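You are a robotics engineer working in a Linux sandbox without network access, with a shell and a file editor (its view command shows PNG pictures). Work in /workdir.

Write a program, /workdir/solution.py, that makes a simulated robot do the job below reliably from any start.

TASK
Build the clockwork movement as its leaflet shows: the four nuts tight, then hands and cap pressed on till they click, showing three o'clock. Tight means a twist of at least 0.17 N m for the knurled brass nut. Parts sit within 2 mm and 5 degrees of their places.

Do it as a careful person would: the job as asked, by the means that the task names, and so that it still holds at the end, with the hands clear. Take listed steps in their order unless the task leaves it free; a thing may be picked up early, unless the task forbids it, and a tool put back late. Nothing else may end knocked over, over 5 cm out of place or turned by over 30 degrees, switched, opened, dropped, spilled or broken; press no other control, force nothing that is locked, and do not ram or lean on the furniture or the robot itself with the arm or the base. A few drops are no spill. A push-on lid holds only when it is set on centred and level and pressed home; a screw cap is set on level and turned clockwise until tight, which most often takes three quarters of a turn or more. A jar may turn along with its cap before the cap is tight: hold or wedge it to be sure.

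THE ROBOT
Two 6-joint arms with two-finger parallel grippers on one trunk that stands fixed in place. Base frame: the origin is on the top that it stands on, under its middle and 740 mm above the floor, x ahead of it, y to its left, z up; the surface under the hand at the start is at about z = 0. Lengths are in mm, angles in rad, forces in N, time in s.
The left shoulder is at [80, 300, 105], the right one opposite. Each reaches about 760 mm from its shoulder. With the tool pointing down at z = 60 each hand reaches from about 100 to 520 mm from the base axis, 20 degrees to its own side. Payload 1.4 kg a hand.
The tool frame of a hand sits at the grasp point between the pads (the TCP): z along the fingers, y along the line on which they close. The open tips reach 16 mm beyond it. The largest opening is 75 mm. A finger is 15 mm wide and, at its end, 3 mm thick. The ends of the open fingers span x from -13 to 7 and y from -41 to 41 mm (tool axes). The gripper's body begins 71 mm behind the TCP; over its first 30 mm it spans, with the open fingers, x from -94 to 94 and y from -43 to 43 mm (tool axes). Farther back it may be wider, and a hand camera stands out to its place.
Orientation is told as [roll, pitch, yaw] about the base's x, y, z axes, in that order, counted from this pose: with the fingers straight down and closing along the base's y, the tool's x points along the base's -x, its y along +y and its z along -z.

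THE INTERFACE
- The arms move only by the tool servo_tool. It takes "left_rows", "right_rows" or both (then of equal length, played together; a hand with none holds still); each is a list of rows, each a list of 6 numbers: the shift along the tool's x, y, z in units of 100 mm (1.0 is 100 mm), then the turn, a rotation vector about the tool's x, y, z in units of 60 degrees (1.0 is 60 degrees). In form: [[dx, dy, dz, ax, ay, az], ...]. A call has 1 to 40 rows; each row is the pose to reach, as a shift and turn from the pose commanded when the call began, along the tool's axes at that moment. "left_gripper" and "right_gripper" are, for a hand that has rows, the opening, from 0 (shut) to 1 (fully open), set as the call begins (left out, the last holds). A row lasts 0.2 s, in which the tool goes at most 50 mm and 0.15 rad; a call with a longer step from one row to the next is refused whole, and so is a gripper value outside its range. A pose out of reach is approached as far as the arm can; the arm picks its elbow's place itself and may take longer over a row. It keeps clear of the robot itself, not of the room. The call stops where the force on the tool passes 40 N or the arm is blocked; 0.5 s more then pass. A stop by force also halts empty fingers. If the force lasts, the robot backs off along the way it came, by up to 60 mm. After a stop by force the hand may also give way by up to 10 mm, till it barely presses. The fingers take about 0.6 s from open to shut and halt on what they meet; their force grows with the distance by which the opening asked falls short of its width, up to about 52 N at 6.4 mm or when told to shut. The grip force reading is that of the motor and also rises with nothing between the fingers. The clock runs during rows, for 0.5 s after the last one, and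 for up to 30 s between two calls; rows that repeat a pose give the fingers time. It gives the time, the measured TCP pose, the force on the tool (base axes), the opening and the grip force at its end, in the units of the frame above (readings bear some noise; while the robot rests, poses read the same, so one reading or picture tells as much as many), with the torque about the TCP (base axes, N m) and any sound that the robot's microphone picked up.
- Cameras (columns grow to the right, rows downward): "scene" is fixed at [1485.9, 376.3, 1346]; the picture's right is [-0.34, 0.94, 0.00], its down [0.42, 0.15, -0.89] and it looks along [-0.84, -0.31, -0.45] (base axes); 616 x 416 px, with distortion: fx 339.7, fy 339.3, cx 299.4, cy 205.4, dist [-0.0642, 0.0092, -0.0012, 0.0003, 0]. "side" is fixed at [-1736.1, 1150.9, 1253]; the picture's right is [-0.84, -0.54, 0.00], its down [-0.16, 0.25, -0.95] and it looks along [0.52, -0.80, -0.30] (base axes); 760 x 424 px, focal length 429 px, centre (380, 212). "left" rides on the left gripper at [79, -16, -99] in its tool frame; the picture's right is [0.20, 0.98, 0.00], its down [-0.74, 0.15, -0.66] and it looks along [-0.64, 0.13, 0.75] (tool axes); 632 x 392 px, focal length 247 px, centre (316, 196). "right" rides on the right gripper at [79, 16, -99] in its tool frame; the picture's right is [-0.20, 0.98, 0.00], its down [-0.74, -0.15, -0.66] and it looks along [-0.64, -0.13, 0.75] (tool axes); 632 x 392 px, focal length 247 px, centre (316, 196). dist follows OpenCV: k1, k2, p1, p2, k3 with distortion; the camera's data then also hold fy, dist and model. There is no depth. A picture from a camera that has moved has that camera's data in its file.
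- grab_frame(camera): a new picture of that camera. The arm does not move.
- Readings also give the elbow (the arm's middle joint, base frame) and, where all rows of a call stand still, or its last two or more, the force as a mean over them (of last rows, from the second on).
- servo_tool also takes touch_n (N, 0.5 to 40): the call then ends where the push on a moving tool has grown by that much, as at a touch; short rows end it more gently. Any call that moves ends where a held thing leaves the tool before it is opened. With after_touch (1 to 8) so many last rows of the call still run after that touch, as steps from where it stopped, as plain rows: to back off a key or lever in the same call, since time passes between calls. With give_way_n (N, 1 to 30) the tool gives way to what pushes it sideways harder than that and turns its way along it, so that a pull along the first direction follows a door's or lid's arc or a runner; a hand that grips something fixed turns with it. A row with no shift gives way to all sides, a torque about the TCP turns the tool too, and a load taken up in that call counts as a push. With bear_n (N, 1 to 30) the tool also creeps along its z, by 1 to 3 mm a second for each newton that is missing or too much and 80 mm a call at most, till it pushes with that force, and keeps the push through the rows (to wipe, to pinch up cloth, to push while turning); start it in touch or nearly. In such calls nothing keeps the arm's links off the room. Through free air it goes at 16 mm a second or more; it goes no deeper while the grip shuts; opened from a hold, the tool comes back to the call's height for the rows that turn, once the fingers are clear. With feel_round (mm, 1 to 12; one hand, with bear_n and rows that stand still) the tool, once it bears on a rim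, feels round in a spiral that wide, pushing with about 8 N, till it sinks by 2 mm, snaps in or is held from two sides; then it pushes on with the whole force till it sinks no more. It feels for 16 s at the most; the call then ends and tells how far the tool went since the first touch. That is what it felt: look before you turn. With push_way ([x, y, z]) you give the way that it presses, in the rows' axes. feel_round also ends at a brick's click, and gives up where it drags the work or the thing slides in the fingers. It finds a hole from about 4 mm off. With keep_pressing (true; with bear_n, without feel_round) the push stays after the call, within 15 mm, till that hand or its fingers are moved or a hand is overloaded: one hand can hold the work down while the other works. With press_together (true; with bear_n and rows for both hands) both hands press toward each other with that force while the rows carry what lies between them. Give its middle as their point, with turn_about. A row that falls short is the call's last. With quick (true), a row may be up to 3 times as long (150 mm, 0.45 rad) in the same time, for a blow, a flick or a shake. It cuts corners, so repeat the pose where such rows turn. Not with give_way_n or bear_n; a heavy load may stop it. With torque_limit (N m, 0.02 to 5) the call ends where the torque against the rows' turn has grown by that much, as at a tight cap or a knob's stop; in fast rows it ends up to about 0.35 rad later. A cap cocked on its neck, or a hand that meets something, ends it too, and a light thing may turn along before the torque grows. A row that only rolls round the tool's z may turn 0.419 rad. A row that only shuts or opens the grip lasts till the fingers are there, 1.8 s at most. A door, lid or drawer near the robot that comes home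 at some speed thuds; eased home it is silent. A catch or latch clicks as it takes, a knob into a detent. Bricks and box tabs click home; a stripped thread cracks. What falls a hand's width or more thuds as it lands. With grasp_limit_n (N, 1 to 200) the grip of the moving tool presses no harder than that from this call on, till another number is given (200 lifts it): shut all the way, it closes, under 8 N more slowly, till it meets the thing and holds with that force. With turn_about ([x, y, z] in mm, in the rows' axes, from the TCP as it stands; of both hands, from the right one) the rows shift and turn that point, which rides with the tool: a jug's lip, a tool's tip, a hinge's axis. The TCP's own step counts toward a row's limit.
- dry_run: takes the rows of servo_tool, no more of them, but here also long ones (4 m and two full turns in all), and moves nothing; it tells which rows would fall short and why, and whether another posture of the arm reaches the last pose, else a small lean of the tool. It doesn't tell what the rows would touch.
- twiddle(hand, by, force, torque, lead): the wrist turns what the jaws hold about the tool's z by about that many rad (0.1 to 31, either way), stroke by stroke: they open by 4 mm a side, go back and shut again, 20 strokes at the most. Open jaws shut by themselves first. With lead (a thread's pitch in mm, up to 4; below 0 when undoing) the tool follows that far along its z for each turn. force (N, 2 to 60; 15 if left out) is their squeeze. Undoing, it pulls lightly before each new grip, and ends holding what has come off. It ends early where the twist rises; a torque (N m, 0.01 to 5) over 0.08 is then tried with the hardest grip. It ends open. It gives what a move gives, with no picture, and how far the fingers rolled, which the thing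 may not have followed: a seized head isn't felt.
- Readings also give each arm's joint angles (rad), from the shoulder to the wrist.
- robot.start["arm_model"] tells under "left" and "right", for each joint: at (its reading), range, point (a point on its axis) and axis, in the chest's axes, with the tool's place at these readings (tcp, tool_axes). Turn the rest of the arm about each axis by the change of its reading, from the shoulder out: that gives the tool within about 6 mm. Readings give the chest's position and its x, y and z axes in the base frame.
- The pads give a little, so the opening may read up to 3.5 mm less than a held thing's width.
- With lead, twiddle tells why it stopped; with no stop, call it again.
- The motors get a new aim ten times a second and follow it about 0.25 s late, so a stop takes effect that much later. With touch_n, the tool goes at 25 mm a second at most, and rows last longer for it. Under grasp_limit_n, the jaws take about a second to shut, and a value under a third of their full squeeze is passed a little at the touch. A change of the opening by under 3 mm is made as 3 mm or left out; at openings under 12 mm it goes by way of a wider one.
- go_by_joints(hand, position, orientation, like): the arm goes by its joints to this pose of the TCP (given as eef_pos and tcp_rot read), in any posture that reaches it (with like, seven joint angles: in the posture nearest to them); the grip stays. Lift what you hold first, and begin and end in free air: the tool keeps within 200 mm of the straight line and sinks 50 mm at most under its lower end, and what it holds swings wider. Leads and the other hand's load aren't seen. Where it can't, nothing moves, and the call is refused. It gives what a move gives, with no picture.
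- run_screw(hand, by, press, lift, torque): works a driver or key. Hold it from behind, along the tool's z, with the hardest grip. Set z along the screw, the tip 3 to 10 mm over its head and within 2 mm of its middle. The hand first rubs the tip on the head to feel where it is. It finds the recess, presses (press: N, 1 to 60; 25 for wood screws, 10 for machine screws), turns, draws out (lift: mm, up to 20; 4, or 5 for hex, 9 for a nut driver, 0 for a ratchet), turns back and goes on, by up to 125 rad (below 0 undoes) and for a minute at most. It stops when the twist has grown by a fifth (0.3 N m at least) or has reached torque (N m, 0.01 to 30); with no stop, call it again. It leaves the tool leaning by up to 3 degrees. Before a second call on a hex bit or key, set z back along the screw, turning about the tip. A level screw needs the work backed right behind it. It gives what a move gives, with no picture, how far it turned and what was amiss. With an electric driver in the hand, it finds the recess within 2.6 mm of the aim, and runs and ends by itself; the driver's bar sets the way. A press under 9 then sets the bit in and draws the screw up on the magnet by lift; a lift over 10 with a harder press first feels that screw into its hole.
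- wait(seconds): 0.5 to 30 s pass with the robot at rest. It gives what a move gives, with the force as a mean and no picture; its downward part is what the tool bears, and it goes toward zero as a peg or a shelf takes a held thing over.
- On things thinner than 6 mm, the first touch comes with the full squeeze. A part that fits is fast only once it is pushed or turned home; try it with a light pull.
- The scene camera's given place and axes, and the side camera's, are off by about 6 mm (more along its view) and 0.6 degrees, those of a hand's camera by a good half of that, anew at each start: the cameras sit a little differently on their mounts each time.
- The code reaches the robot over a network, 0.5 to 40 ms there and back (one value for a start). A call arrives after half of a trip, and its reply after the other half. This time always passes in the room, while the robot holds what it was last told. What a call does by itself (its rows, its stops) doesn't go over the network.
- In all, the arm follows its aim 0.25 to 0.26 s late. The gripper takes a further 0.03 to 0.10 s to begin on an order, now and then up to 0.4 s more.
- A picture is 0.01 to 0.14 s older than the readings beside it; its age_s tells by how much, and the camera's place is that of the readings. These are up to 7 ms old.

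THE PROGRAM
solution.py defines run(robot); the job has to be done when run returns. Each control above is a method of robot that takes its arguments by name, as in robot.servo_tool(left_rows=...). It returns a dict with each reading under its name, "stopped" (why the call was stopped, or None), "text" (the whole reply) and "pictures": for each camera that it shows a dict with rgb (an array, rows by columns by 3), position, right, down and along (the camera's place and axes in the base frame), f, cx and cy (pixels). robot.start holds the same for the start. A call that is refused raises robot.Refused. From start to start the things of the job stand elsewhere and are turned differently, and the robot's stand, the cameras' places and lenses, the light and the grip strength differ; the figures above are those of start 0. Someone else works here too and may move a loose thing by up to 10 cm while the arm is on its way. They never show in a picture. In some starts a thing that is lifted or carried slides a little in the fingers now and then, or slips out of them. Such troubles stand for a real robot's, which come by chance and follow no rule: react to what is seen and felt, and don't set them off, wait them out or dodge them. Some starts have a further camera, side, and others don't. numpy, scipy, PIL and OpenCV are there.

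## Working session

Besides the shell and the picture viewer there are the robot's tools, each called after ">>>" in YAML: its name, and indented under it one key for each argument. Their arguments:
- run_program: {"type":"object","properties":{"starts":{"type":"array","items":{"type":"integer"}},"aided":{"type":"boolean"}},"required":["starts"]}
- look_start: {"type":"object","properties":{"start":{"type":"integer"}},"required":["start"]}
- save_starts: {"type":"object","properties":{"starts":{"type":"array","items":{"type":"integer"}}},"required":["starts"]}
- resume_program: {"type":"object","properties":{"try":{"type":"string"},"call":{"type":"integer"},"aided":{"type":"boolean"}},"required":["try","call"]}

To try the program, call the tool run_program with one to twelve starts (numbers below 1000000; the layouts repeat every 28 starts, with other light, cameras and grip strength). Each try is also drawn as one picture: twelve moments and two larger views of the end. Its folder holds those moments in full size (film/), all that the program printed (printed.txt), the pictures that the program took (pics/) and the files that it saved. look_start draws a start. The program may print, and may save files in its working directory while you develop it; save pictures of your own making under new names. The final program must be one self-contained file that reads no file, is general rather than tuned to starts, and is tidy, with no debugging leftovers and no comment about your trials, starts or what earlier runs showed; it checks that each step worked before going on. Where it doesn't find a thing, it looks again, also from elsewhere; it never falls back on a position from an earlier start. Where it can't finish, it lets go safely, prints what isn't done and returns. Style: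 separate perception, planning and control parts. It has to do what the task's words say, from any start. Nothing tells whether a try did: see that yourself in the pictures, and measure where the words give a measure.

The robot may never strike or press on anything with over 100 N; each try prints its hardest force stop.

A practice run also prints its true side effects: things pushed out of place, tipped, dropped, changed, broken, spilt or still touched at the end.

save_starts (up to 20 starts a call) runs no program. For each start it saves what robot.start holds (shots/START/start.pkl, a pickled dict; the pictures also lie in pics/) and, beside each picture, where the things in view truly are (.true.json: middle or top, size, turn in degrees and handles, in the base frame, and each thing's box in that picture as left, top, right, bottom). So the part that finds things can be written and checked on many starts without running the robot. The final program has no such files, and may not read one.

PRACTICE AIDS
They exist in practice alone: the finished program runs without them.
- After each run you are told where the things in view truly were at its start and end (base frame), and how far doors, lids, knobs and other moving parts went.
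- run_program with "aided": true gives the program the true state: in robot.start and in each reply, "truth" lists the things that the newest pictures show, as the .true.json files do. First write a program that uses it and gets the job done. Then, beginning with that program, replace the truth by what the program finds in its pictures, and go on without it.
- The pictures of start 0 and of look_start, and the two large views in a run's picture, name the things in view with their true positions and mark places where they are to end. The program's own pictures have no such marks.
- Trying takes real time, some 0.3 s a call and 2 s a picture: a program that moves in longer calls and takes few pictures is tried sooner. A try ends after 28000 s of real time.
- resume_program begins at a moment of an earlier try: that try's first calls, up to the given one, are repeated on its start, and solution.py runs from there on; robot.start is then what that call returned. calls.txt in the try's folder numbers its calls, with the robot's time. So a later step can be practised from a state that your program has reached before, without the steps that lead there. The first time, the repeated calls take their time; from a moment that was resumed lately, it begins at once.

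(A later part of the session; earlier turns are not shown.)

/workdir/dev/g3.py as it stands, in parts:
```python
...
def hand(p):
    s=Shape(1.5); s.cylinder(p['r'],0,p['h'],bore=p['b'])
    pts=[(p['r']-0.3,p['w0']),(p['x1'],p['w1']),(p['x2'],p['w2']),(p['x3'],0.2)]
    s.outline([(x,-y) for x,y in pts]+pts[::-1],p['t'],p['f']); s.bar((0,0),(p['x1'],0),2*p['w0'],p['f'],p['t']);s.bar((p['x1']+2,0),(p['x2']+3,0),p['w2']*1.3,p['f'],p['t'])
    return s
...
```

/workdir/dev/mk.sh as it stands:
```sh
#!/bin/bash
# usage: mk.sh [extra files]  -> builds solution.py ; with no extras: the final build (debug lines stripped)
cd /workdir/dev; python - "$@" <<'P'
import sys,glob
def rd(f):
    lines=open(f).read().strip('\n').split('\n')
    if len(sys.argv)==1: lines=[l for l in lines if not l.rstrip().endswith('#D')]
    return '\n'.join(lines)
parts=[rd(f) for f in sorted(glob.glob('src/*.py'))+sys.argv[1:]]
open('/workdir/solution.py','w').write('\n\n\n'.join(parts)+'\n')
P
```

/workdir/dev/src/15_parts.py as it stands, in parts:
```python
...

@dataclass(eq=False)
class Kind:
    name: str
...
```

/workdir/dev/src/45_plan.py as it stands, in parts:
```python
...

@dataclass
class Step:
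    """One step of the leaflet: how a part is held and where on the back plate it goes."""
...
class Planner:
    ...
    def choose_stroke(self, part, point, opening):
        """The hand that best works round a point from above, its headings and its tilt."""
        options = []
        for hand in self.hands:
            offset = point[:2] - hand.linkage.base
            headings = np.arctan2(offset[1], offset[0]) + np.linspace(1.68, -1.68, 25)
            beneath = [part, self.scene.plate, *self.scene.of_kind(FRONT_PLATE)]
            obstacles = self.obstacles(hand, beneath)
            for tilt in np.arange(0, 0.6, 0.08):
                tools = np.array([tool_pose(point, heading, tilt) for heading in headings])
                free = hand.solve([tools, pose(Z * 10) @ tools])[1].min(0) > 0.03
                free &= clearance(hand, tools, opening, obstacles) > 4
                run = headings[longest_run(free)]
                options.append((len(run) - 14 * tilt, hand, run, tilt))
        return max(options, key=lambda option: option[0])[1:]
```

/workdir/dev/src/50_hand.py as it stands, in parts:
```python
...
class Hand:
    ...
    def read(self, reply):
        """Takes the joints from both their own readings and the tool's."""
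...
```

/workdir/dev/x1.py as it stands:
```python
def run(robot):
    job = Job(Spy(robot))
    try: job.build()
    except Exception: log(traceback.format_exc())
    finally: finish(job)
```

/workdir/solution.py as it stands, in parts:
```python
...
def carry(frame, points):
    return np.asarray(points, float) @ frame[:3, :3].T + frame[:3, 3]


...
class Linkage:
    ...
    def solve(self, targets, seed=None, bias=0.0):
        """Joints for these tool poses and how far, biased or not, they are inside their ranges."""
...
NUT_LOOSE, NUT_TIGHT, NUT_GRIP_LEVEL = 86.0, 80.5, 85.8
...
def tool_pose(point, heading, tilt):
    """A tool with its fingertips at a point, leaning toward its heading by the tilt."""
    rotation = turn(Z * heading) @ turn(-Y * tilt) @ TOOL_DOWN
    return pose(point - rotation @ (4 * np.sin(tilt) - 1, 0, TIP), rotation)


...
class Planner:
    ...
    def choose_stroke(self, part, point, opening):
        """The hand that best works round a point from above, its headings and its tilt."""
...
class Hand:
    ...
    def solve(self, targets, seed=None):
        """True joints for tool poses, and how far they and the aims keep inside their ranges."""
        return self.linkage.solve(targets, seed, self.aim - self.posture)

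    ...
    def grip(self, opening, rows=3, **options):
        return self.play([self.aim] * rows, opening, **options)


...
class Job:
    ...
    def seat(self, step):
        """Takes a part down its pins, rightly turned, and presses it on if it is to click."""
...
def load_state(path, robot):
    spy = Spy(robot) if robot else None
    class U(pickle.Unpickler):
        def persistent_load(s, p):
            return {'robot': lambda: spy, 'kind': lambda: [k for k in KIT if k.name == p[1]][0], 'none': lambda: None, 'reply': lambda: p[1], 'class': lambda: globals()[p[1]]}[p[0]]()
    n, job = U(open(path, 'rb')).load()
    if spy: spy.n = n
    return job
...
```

```bash
cd /workdir/dev; sed -i 's/^@dataclass\nclass Step/X/' src/45_plan.py; python - <<'P'
f='src/45_plan.py'; s=open(f).read().replace('@dataclass\nclass Step','@dataclass(eq=False)\nclass Step'); open(f,'w').write(s)
P
cd ../runs; grep -n -B12 -m1 "cannot get there" 027_start204/log.txt | cut -c1-250; grep -A8 -m1 "cannot get there" 027_start204/log.txt | cut -c1-250; echo; grep -n -B8 -m1 "cannot get there" 027_start201/log.txt | cut -c1-250;  grep -A45 -m1 "cannot get there" 027_start201/log.txt | cut -c1-200 | grep -v CKPT
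```

```text
183-    travel 245 spare 2.0 [ -0.5  -3.9   1.9 | -0.4  -0.7  -0.5]
184-    look 246 left held [ -0.6   0.1  -0.3 |  0.5  -0.6  -0.2]|bacpla 0.51/93/2|fropla 0.70/167/6|dia 0.78/176/3|anc 0.63/125/2|escwhe 0.48/82/3|nut 0.95/60/0|nut 0.67/100/1
185-      true: brassnu [409, 44, 117, 0, 1]
186-    settle 252 [-1.1  0.9 -1.7] [-0.1  0.7 -1.5] [-0.1  0.6 -2.5] [0.5 0.7 0.5] [ 0.1 -0.2  2.9] [-0.9  0.9 -3. ]
187-    gate 253 t 519 [  0.8  -0.4  -0.6 | -0.1  -0.2   0.0] F [ 1.8 -1.3  2.1] w 23.5
188-    lowered 254 t 520 [  0.7  -0.6  -0.8 | -0.3  -0.5  -0.0] F [ 1.9 -1.3  1.5] w 23.5
189-    look 255 left held [ -0.1   0.1  -0.5 |  0.6   0.2  -0.2]|bacpla 0.57/84/2|fropla 0.69/158/0|dia 0.76/177/1|anc 0.67/125/3|escwhe 0.48/81/1|nut 0.81/57/3|nut 0.69/100/1
190-      true: brassnu [411, 49, 94, 0, 0]
191-    seated 255 t 520 [  0.6  -0.2  -0.7 |  0.1   0.1  -0.1] F [ 1.9 -1.3  1.5] w 23.5
192-    look 258 left bacpla 0.47/63/1|fropla 0.67/154/4|dia 0.77/177/1|anc 0.60/127/3|escwhe 0.47/85/0|nut 0.77/100/1|nut 0.65/100/1
193-    released 258 t 524 [  0.5  -0.2  -0.7 |  0.2   0.5   0.1] F [-1.6  0.1  0.3] w 36.5
194-  tighten left stroke 3.36 tilt 0.08
195:MISHAP 258 nut the arm cannot get there
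MISHAP 258 nut the arm cannot get there
CKPT m258 call 258
  tighten left stroke 3.36 tilt 0.08
MISHAP 260 nut the arm cannot get there
CKPT m260 call 260
  tighten left stroke 3.36 tilt 0.08
MISHAP 262 nut the arm cannot get there
CKPT m262 call 262
  tighten left stroke 3.36 tilt 0.08

195-    gate 265 t 541 [  1.2  -1.0  -1.0 | -0.6  -0.3  -0.1] F [0.  0.  1.4] w 23.8
196-    lowered 266 t 542 [  1.3  -0.9  -1.1 | -0.6  -0.3  -0.2] F [ 0.3 -0.7  0.2] w 23.8
197-    look 267 left held [  0.7  -0.2  -0.2 |  1.1  -0.0  -0.3]|bacpla 0.60/61/2|fropla 0.67/183/3|dia 0.76/66/2|!!minhan 0.00/0/0|houhan 0.61/116/8|anc 0.70/64/6|!!escwhe 0.41/22/5|nut 0.71/60/2|!!cap 0.72/15/5
198-      true: brassnu [367, 54, 94, 0, 0]
199-    seated 267 t 542 [  0.4  -1.4  -0.9 | -0.6   0.4  -0.8] F [ 0.3 -0.7  0.2] w 23.8
200-    look 270 left dia 0.73/117/3|minhan 0.73/40/5|houhan 0.61/116/9|anc 0.73/48/2|nut 0.72/100/0|!!cap 0.00/0/0
201-    released 270 t 545 [  0.4  -1.4  -1.0 | -0.8   0.5  -0.5] F [-1.1 -0.1 -0.3] w 36.7
202-  tighten left stroke 3.36 tilt 0.08
203:MISHAP 270 nut the arm cannot get there
MISHAP 270 nut the arm cannot get there
  tighten left stroke 3.36 tilt 0.08
MISHAP 272 nut the arm cannot get there
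  tighten left stroke 3.36 tilt 0.08
MISHAP 274 nut the arm cannot get there
  tighten left stroke 3.36 tilt 0.08
MISHAP 276 nut the arm cannot get there
  tighten left stroke 3.36 tilt 0.08
MISHAP 278 nut the arm cannot get there
  tighten left stroke 3.36 tilt 0.08
MISHAP 280 nut the arm cannot get there
  tighten left stroke 3.36 tilt 0.08
MISHAP 282 nut the arm cannot get there
  tighten left stroke 3.36 tilt 0.08
MISHAP 284 nut the arm cannot get there
  tighten left stroke 3.36 tilt 0.08
MISHAP 286 nut the arm cannot get there
  tighten left stroke 3.36 tilt 0.08
    travel 290 spare 2.0 [  1.0   0.6   1.9 | -1.1  -0.4  -0.4]
    look 291 left bacpla 0.65/56/3|fropla 0.58/131/2|dia 0.75/140/4|houhan 0.73/115/4|anc 0.59/130/4|escwhe 0.54/77/1|nut 0.78/99/1|nut 0.67/99/7
    settle 293 [0.6 0.1 2.6] [ 0.1  0.3 -1.8]
    stroke 296 True 3.36 tip [ 0.2  1.1 -4.7] [-2.8  1.2  0.1] [ 0.03 -0.02  0.03] 23.8
    stroke 298 True 3.36 tip [-0.2  0.6 -4.5] [ 0.2 -0.6 -0.2] [-0.14 -0.32  0.05] 23.5
    stroke 300 True 3.36 tip [ 0.9  1.3 -4. ] [ 2.5 -1.1  2. ] [0.01 0.   0.07] 23.8
    stroke 302 True 3.36 tip [-0.4  0.8 -5.2] [-2.2  2.1 -0.6] [-0.13 -0.07  0.07] 23.5
    stroke 304 True 3.36 tip [ 1.6  2.9 -4. ] [-0.3 -1.1 -0.6] [ 0.07 -0.04  0.05] 23.8
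    stroke 306 True 3.36 tip [ 1.8  3.1 -3.8] [-2.8  3.1 -0.4] [-0.18 -0.33  0.07] 23.8
    stroke 308 True 3.36 tip [ 0.1  0.8 -5. ] [ 1.9 -2.5  1.6] [0.23 0.21 0.04] 23.3
    stroke 310 True 3.36 tip [-0.7  0.2 -5.1] [-1.5  1.8  0.6] [0.01 0.07 0.04] 23.8
    stroke 312 True 3.36 tip [ 0.3  0.8 -4.6] [ 0.7 -1.9  0.9] [0.11 0.04 0.08] 23.5
    stroke 314 True 3.36 tip [ 0.5  1.1 -4.2] [-1.3  1.2  0.2] [-0.07 -0.1   0.04] 23.5
    stroke 316 True 3.36 tip [ 0.4  1.2 -4.5] [0.4 2.  0.7] [0.12 0.15 0.06] 23.8
    stroke 318 False 1.16 tip [-3.5 -0.3 -4.6] [0.6 0.4 1.8] [-0.2   0.09 -0.03] 23.3
    stroke 320 False -0.00 tip [-1.  -0.3 -1.3] [ 0.9 -0.3 -0.1] [-0.03  0.01 -0.05] 23.3
    look 323 left bacpla 0.64/57/4|fropla 0.64/132/2|dia 0.75/136/4|houhan 0.72/115/2|anc 0.59/121/5|escwhe 0.50/81/2|nut 0.77/99/0|nut 0.60/96/5
      true: brassnu [367, 54, 88, 0, 0]
    nut at [ 80.06 -52.02  79.57] turned 38.1 True
```

```bash
cd /workdir/runs; awk '/^small wheel/{p=1} /^anchor/{p=0} p' 027_start203/log.txt | cut -c1-220
```

```text
small wheel left  room 9.0 tilt 0.00 score 16.3 [303. 283.  10.]
    travel 74 spare 2.0 [  1.3  -1.2   0.8 | -0.8  -0.8  -0.5]
    look 75 left bacpla 0.66/322/5|anc 0.60/73/6|minwhe 0.66/153/4|smawhe 0.56/194/0
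    settle 78 [0.6 1.2 1.6] [-0.4 -0.1  0.2]
    at grip [ -0.3   0.6  -0.0 | -0.2  -0.0  -0.2]
    width 11.4 [ -0.4   0.2  -0.5 | -0.2   0.1  -0.1]
      ! call 81 stopped in row 8 (left hand): the held thing left the tool; the commanded pose is now the measured one []
MISHAP 81 small wheel stopped in row 8 (left hand): the held thing left the tool; the commanded pose is now the measured one
CKPT m81 call 81
    look 86 left bacpla 0.68/607/4|grewhe 0.64/311/1|anc 0.58/191/3|minwhe 0.59/209/2|+smawhe 0.56
      true: smallwh [307, 281, 37, -111, 0]
small wheel left  room 9.0 tilt 0.00 score 16.3 [303. 284.  10.]
    travel 88 spare 2.0 [ -3.8  -3.4   0.3 | -0.6   0.2   0.1]
    look 89 left bacpla 0.65/381/5|grewhe 0.68/137/6|anc 0.61/121/2|minwhe 0.65/216/1|smawhe 0.52/191/1
    settle 91 [0.2 0.6 0.7]
    at grip [  0.6   1.0   2.7 |  0.4  -0.5  -0.1]
    width 11.4 [  0.3   0.5  -1.4 |  0.1  -0.1  -0.0]
    look 96 left held [  0.0   0.0  -0.9 |  0.1  -0.4   5.3]|bacpla 0.66/334/3|grewhe 0.66/91/4|anc 0.62/72/7|minwhe 0.65/152/1|smawhe 0.47/121/2
      true: smallwh [307, 282, 64, -118, 1]
    travel 98 spare 2.0 [  1.6   1.8  -0.4 | -0.1  -0.3  -0.4]
    look 99 left held [ -0.4   0.1  -0.8 |  0.1  -0.8   5.9]|bacpla 0.56/307/4|dia 0.78/84/2|anc 0.58/183/4|minwhe 0.56/206/0|smawhe 0.61/122/1
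      true: smallwh [339, 145, 114, -91, 1]
    settle 102 [-0.7 -0.2  1. ] [-1.   0.5 -1.2] [ 0.3 -0.4  0.4]
    gate 103 t 178 [  0.6   0.8  42.6 |  0.2   0.0  -0.1] F [-0.2  0.  -0.4] w 11.4
    lowered 105 t 182 [  0.8   0.6  -1.1 |  0.1  -0.1  -0.2] F [ 0.  -0.1  0.6] w 11.4
    look 106 left held [ -0.3   0.3  -0.7 | -0.0  -0.6   5.5]|bacpla 0.58/294/5|grewhe 0.54/86/1|anc 0.62/61/3|minwhe 0.49/206/3|smawhe 0.47/91/1
      true: smallwh [337, 143, 50, -91, 1]
    seated 106 t 182 [  0.4   0.4  -1.3 |  0.1  -0.0   0.1] F [ 0.  -0.1  0.6] w 11.4
    look 109 left bacpla 0.54/359/2|dia 0.76/77/1|minwhe 0.54/203/1|smawhe 0.48/175/1
    released 109 t 185 [  0.4   0.8  -1.3 |  0.3   0.2   0.8] F [ 0.7 -0.8  0.1] w 24.3
CKPT s2 call 109
escape wheel left  room 9.0 tilt 0.08 score 15.9 [408. 352.  10.]
    travel 111 spare 2.0 [  0.4  -0.0   2.8 | -0.2   0.0   0.0]
    look 112 left bacpla 0.61/320/4|anc 0.67/193/1|minwhe 0.54/50/4|smawhe 0.63/194/3|escwhe 0.51/157/0
    settle 115 [ 0.4  1.3 -1. ] [-0.3 -0.3  0.1]
    at grip [ -0.8  -0.0   0.9 |  0.0   0.2   0.2]
    width 11.4 [ -0.5  -0.1  -1.1 |  0.1  -0.0   0.1]
    look 120 left held [ -0.4   0.4  -0.6 | -0.2   0.2   3.3]|bacpla 0.61/313/2|anc 0.67/193/3|minwhe 0.54/32/6|smawhe 0.60/190/1|escwhe 0.47/90/1
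      true: escapwh [413, 348, 64, -109, 0]
    travel 122 spare 2.0 [ -1.4   0.2  -0.3 | -0.1   0.4  -0.1]
    look 123 left held [ -0.5   0.3  -0.5 | -0.2   0.1   3.4]|bacpla 0.59/311/2|dia 0.77/179/1|houhan 0.78/56/6|anc 0.66/192/1|minwhe 0.53/165/1|smawhe 0.55/191/3|escwhe 0.52/92/0
      true: escapwh [356, 116, 113, -91, 1]
    settle 125 [ 0.3 -0.  -3. ] [-0.2  0.1  0.3]
    gate 126 t 212 [  0.2   0.6  41.8 |  0.4   0.2   0.0] F [ 0.5 -0.5 -1.1] w 11.4
    lowered 128 t 216 [ -0.1   0.5   4.9 |  0.1  -0.3  -0.0] F [0.5 0.1 3.1] w 11.4
    look 130 left held [ -0.5   0.3  -0.5 | -0.2   0.0   3.4]|bacpla 0.63/248/3|dia 0.72/179/1|anc 0.70/180/1|minwhe 0.52/177/0|smawhe 0.52/185/0|!!escwhe 0.46/92/23|NEAR escwhe False 0.43
      true: escapwh [357, 115, 52, -94, 0]
    stirred 132 t 225 [ -0.6  -0.4   4.7 | -0.4   0.1  -0.9] F [ 0.5 -1.   2. ] w 11.4
    lowered 133 t 226 [ -0.5  -0.4   4.5 | -0.5  -0.1  -0.9] F [ 1.7 -0.6  4.8] w 11.4
    look 135 left held [ -0.5   0.3  -0.6 | -0.2   0.0   3.4]|bacpla 0.63/250/1|dia 0.71/179/2|anc 0.69/178/1|minwhe 0.50/176/1|smawhe 0.52/185/1|!!escwhe 0.47/93/17|NEAR escwhe False 0.50
    stirred 137 t 235 [ -0.5  -0.9   4.5 | -0.5   0.3  -1.1] F [-0.4  0.5  4. ] w 11.4
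    lowered 138 t 237 [  0.0   0.1   4.3 | -0.5   0.4  -0.9] F [ 0.7 -0.7  4.9] w 11.4
    look 140 left held [  1.2   0.3   1.5 | -0.3   0.1   4.4]|bacpla 0.62/249/3|dia 0.71/179/2|anc 0.69/176/1|minwhe 0.53/176/1|smawhe 0.51/184/0|escwhe 0.46/92/12
    stirred 142 t 246 [ -1.8   1.1   2.4 | -0.1   0.8  -1.0] F [-0.6 -0.3  1.5] w 11.4
    lowered 143 t 247 [ -1.7   1.2   2.4 | -0.1   0.8  -1.0] F [ 0.4 -0.4  3.5] w 11.4
MISHAP 143 escape wheel it sticks on its way down
CKPT m143 call 143
    travel 147 spare 2.0 [  1.1  -0.2  -0.9 | -0.4  -0.0  -0.5]
    look 148 left held [  0.8   0.3   2.3 | -0.3   0.1   5.4]|bacpla 0.61/313/0|dia 0.77/178/0|anc 0.65/193/1|minwhe 0.55/155/2|smawhe 0.55/190/1|escwhe 0.55/102/4
      true: escapwh [360, 115, 110, -93, 0]
    settle 150 [-0.6  0.3  0.3] [-0.4 -0.2 -0.1]
    gate 151 t 258 [ -0.4   0.7  42.3 |  0.3   0.2  -0.1] F [ 0.3 -0.1 -0.6] w 11.4
    lowered 153 t 263 [ -0.9   0.7   1.6 |  0.3   0.1  -0.0] F [ 0.6 -1.1  2.8] w 11.4
    look 154 left held [  0.8   0.5   2.9 | -0.3   0.3   5.6]|bacpla 0.60/257/3|dia 0.72/179/1|anc 0.71/180/0|minwhe 0.49/175/0|smawhe 0.53/179/0|escwhe 0.43/92/1
      true: escapwh [358, 116, 50, -92, 0]
    seated 154 t 263 [ -0.9   0.7   1.1 |  0.5   0.2  -0.4] F [ 0.6 -1.1  2.8] w 11.4
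    look 157 left bacpla 0.59/293/1|dia 0.73/179/1|anc 0.71/193/1|minwhe 0.54/162/2|smawhe 0.57/183/1|escwhe 0.47/146/2
    released 157 t 267 [ -0.4   1.0   1.1 |  0.6  -0.3  -0.0] F [-1.4  0.2  0.6] w 24.3
CKPT s3 call 157
```

```bash
cd /workdir/dev; cat use.py | head -30; cat > t13.py <<'P'
exec(open('/workdir/solution.py').read())
def log(*a): print(*a)
job = load_state('/workdir/runs/027_start204/ck_m258.pkl', None)
step = job.steps[7]; hand = job.hands[0]
print(hand.linkage.low, hand.linkage.high, 'bias', hand.aim - hand.posture)
p = carry(job.plate.frame, (*step.grip.seat[:2, 3], NUT_GRIP_LEVEL))
h, headings, tilt = job.planner.choose_stroke(step.grip.part, p, 36)
print(h.side, headings, tilt)
for z in (0, 10, 16, 24):
    for hd in (headings[0], headings.mean(), headings[-1]):
        print(z, hd.round(2), *h.solve(tool_pose(p + Z * z, hd, tilt)))
P
python t13.py
```

```text
import glob,pickle,sys,json
for _f in sorted(glob.glob('/workdir/dev/src/*.py')): exec(compile(open(_f).read(),_f,'exec'),globals())
np.set_printoptions(precision=3,suppress=True,linewidth=200)
def overlay(pic,outlines,scale=3,pad=15,box=None,rot=True):
    px=np.concatenate([o.pixels for o in outlines]) if outlines else np.zeros((0,2))
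    if box is None:
        if len(px)==0: box=(0,0,632,392)
        else: box=(max(0,int(px[:,0].min())-pad),max(0,int(px[:,1].min())-pad),min(632,int(px[:,0].max())+pad),min(392,int(px[:,1].max())+pad))
    x0,y0,x1,y1=box
    if scale>20: scale=scale/max(x1-x0,y1-y0)
    im=cv2.resize(pic.rgb[y0:y1,x0:x1],None,fx=scale,fy=scale,interpolation=cv2.INTER_CUBIC)
    for k,o in enumerate(outlines):
        for p,n in zip(o.pixels,o.normals):
            c=(p-[x0,y0]+0.5)*scale-0.5; t=np.array([-n[1],n[0]])*1.5
            cv2.line(im,tuple(np.rint((c-t)*8).astype(int).tolist()),tuple(np.rint((c+t)*8).astype(int).tolist()),[(0,255,255),(255,0,255),(0,255,0),(255,0,0)][k%4],1,cv2.LINE_AA,3)
    return im[::-1,::-1].copy() if rot else im
def sheet(ims,out='/tmp/a.png',width=1700):
    rows=[[]]
    for i in ims:
        if sum(j.shape[1]+3 for j in rows[-1])+i.shape[1]>width and rows[-1]: rows.append([])
        rows[-1].append(i)
    rows=[np.hstack([np.pad(i,((0,max(j.shape[0] for j in r)-i.shape[0]),(0,3),(0,0))) for i in r]) for r in rows]
    w=max(r.shape[1] for r in rows); cv2.imwrite(out,np.vstack([np.pad(r,((0,3),(0,w-r.shape[1]),(0,0))) for r in rows])[...,::-1])
def label(im,t): cv2.putText(im,str(t),(3,14),0,0.5,(255,255,255),3); cv2.putText(im,str(t),(3,14),0,0.5,(160,0,160),1); return im
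NAMES={'back plate':'clock back plate','anchor':'blue steel anchor','front plate':'clock front plate','dial':'clock dial','nut':'knurled brass nut','hour hand':'short hour hand','minute hand':'long minute hand','cap':'domed brass cap'}
def truth(n):
    T={}
    for f in glob.glob('/workdir/shots/%d/pics/*.true.json'%(n%28)):
        for t in json.load(open(f))['things']: T[(t['name'],tuple(t['centre']))]=t
    return list(T.values())
[-2.58 -1.54  0.03 -1.54  0.03 -2.06] [3.02 2.06 3.05 1.54 3.11 2.06] bias [-0.   -0.01 -0.01 -0.05 -0.01  0.01]
left [ 1.05  0.91  0.77  0.63  0.49  0.35  0.21  0.07 -0.07 -0.21 -0.35 -0.49 -0.63 -0.77 -0.91 -1.05 -1.19 -1.33 -1.47 -1.61 -1.75 -1.89 -2.03 -2.17 -2.31] 0.08
0 1.05 [0.57 0.6  1.13 1.42 1.65 1.61] 0.11754431313547875
0 -0.63 [0.63 0.73 0.91 1.42 1.57 0.  ] 0.11676264132767233
0 -2.31 [ 0.7   0.6   1.13  1.42  1.49 -1.61] 0.11752216079182642
10 1.05 [0.57 0.6  1.08 1.46 1.65 1.61] 0.0745554638737469
10 -0.63 [0.63 0.74 0.85 1.47 1.57 0.  ] 0.06773226723074233
10 -2.31 [ 0.7   0.6   1.08  1.46  1.49 -1.61] 0.07453130575880484
16 1.05 [0.57 0.61 1.05 1.49 1.65 1.61] 0.0479306480465882
16 -0.63 [0.63 0.75 0.81 1.5  1.57 0.  ] 0.03643951902120235
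16 -2.31 [ 0.7   0.61  1.05  1.49  1.49 -1.61] 0.047905044507009276
24 1.05 [0.57 0.61 1.01 1.52 1.65 1.61] 0.011283096548407645
24 -0.63 [0.63 0.76 0.75 1.54 1.57 0.  ] -0.008194925401976194
24 -2.31 [ 0.7   0.61  1.01  1.52  1.49 -1.61] 0.011255196688991331
```

```bash
cd /workdir/dev; cat >> t13.py <<'P'
for t in np.arange(-0.16,0.5,0.08):
    print(round(t,2), [(*h.solve(tool_pose(p + Z * 24, hd, t))[0][1:4].round(2).tolist(), float(h.solve(tool_pose(p + Z * 24, hd, t))[1].round(3))) for hd in (headings[0], headings.mean(), headings[-1])], tool_pose(p, headings.mean(), t)[:3,2])
P
python t13.py | tail -9
```

```text
-0.16 [(0.61, 1.06, 1.48, 0.057), (1.06, 0.3, 1.94, -1.0), (0.61, 1.06, 1.48, 0.057)] [-0.13  0.09 -0.99]
-0.08 [(0.61, 1.05, 1.49, 0.045), (1.04, 0.3, 1.88, -1.0), (0.61, 1.05, 1.49, 0.045)] [-0.06  0.05 -1.  ]
0.0 [(0.61, 1.03, 1.51, 0.03), (0.98, 0.36, 1.8, -0.266), (0.61, 1.03, 1.51, 0.03)] [ 0.  0. -1.]
0.08 [(0.61, 1.01, 1.52, 0.011), (0.76, 0.75, 1.54, -0.008), (0.61, 1.01, 1.52, 0.011)] [ 0.06 -0.05 -1.  ]
0.16 [(0.62, 0.98, 1.55, -0.011), (0.64, 0.96, 1.38, 0.156), (0.62, 0.98, 1.55, -0.011)] [ 0.13 -0.09 -0.99]
0.24 [(0.64, 0.96, 1.57, -0.037), (0.53, 1.13, 1.24, 0.301), (0.64, 0.96, 1.57, -0.037)] [ 0.19 -0.14 -0.97]
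0.32 [(0.66, 0.93, 1.6, -0.067), (0.44, 1.28, 1.1, 0.436), (0.66, 0.93, 1.6, -0.068)] [ 0.25 -0.19 -0.95]
0.4 [(0.68, 0.9, 1.64, -0.103), (0.35, 1.42, 0.97, 0.565), (0.68, 0.9, 1.64, -0.103)] [ 0.31 -0.23 -0.92]
0.48 [(0.71, 0.86, 1.68, -0.144), (0.27, 1.55, 0.84, 0.692), (0.71, 0.86, 1.68, -0.144)] [ 0.37 -0.27 -0.89]
```

```bash
cd /workdir/dev; python - <<'P'
def sub(f, a, b, n=1):
    s=open(f).read(); assert s.count(a)>=1, (f,a); open(f,'w').write(s.replace(a,b,n))
sub('src/45_plan.py', '''                options.append((len(run) - 14 * tilt, hand, run, tilt))
        return max(options, key=lambda option: option[0])[1:]
''', '''                if len(run) and hand.solve(tool_pose(point + 26 * Z, run.mean(), tilt))[1] > 0.02:
                    options.append((len(run) - 14 * tilt, hand, run, tilt))
        return max(options, key=lambda option: option[0], default=(0, None, [], 0))[1:]
''')
P
./mk.sh hook.py x1.py; python t13.py | head -8 | cut -c1-150; cd ../runs; for n in 201 202 204; do echo == $n; grep -E "NEAR|stirred|ASIDE|dry |nut at" 027_start$n/log.txt | sed -e 's/look \([0-9]*\).*| NEAR/look \1 NEAR/' | cut -c1-220; done
```

```text
[-2.58 -1.54  0.03 -1.54  0.03 -2.06] [3.02 2.06 3.05 1.54 3.11 2.06] bias [-0.   -0.01 -0.01 -0.05 -0.01  0.01]
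left [ 1.05  0.91  0.77  0.63  0.49  0.35  0.21  0.07 -0.07 -0.21 -0.35 -0.49 -0.63 -0.77 -0.91 -1.05 -1.19 -1.33 -1.47 -1.61 -1.75 -1.89 -2.03 -2.17 
0 1.05 [0.6  0.6  1.11 1.44 1.73 1.65] 0.0968412581450071
0 -0.63 [0.63 0.62 1.09 1.27 1.57 0.  ] 0.26499723015178756
0 -2.31 [ 0.67  0.6   1.11  1.44  1.41 -1.65] 0.09680714860481876
10 1.05 [0.6  0.61 1.06 1.48 1.73 1.65] 0.05333442248722475
10 -0.63 [0.63 0.62 1.04 1.31 1.57 0.  ] 0.2212109131189426
10 -2.31 [ 0.67  0.61  1.06  1.48  1.41 -1.65] 0.05329705939108509
== 201
    stirred 70 t 140 [  0.8  -1.1  -0.8 | -1.0  -0.4  -0.7] F [-0.1 -1.7  2.4] w 11.7
    stirred 147 t 252 [  0.6  -0.6  -1.2 | -0.4  -0.3  -0.8] F [ 0.  -0.6  2.2] w 11.4
    nut at [79.95 52.03 79.93] turned 38.1 True
    nut at [ 80.06 -52.02  79.57] turned 38.1 True
== 202
    stirred 70 t 135 [  0.5   0.0  -0.9 | -0.2  -0.3  -0.6] F [0.2 0.3 2.7] w 11.5
    nut at [80.09 52.04 79.99] turned 38.2 True
    nut at [ 80.   -51.91  80.11] turned 38.2 True
== 204
    look 155 right held [  1.2  -0.1   0.4 | -2.9  -3.9  -7.4]|bacpla 0.45/109/6|!!fropla 0.20/387/12|dia 0.71/108/1|!!grewhe 0.23/106/1|!!anc 0.41/34/5|minwhe 0.43/185/1|smawhe 0.43/79/2|escwhe 0.47/98/2|NEAR fropla Tru
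    nut at [79.89 51.84 79.84] turned 38.2 True
```

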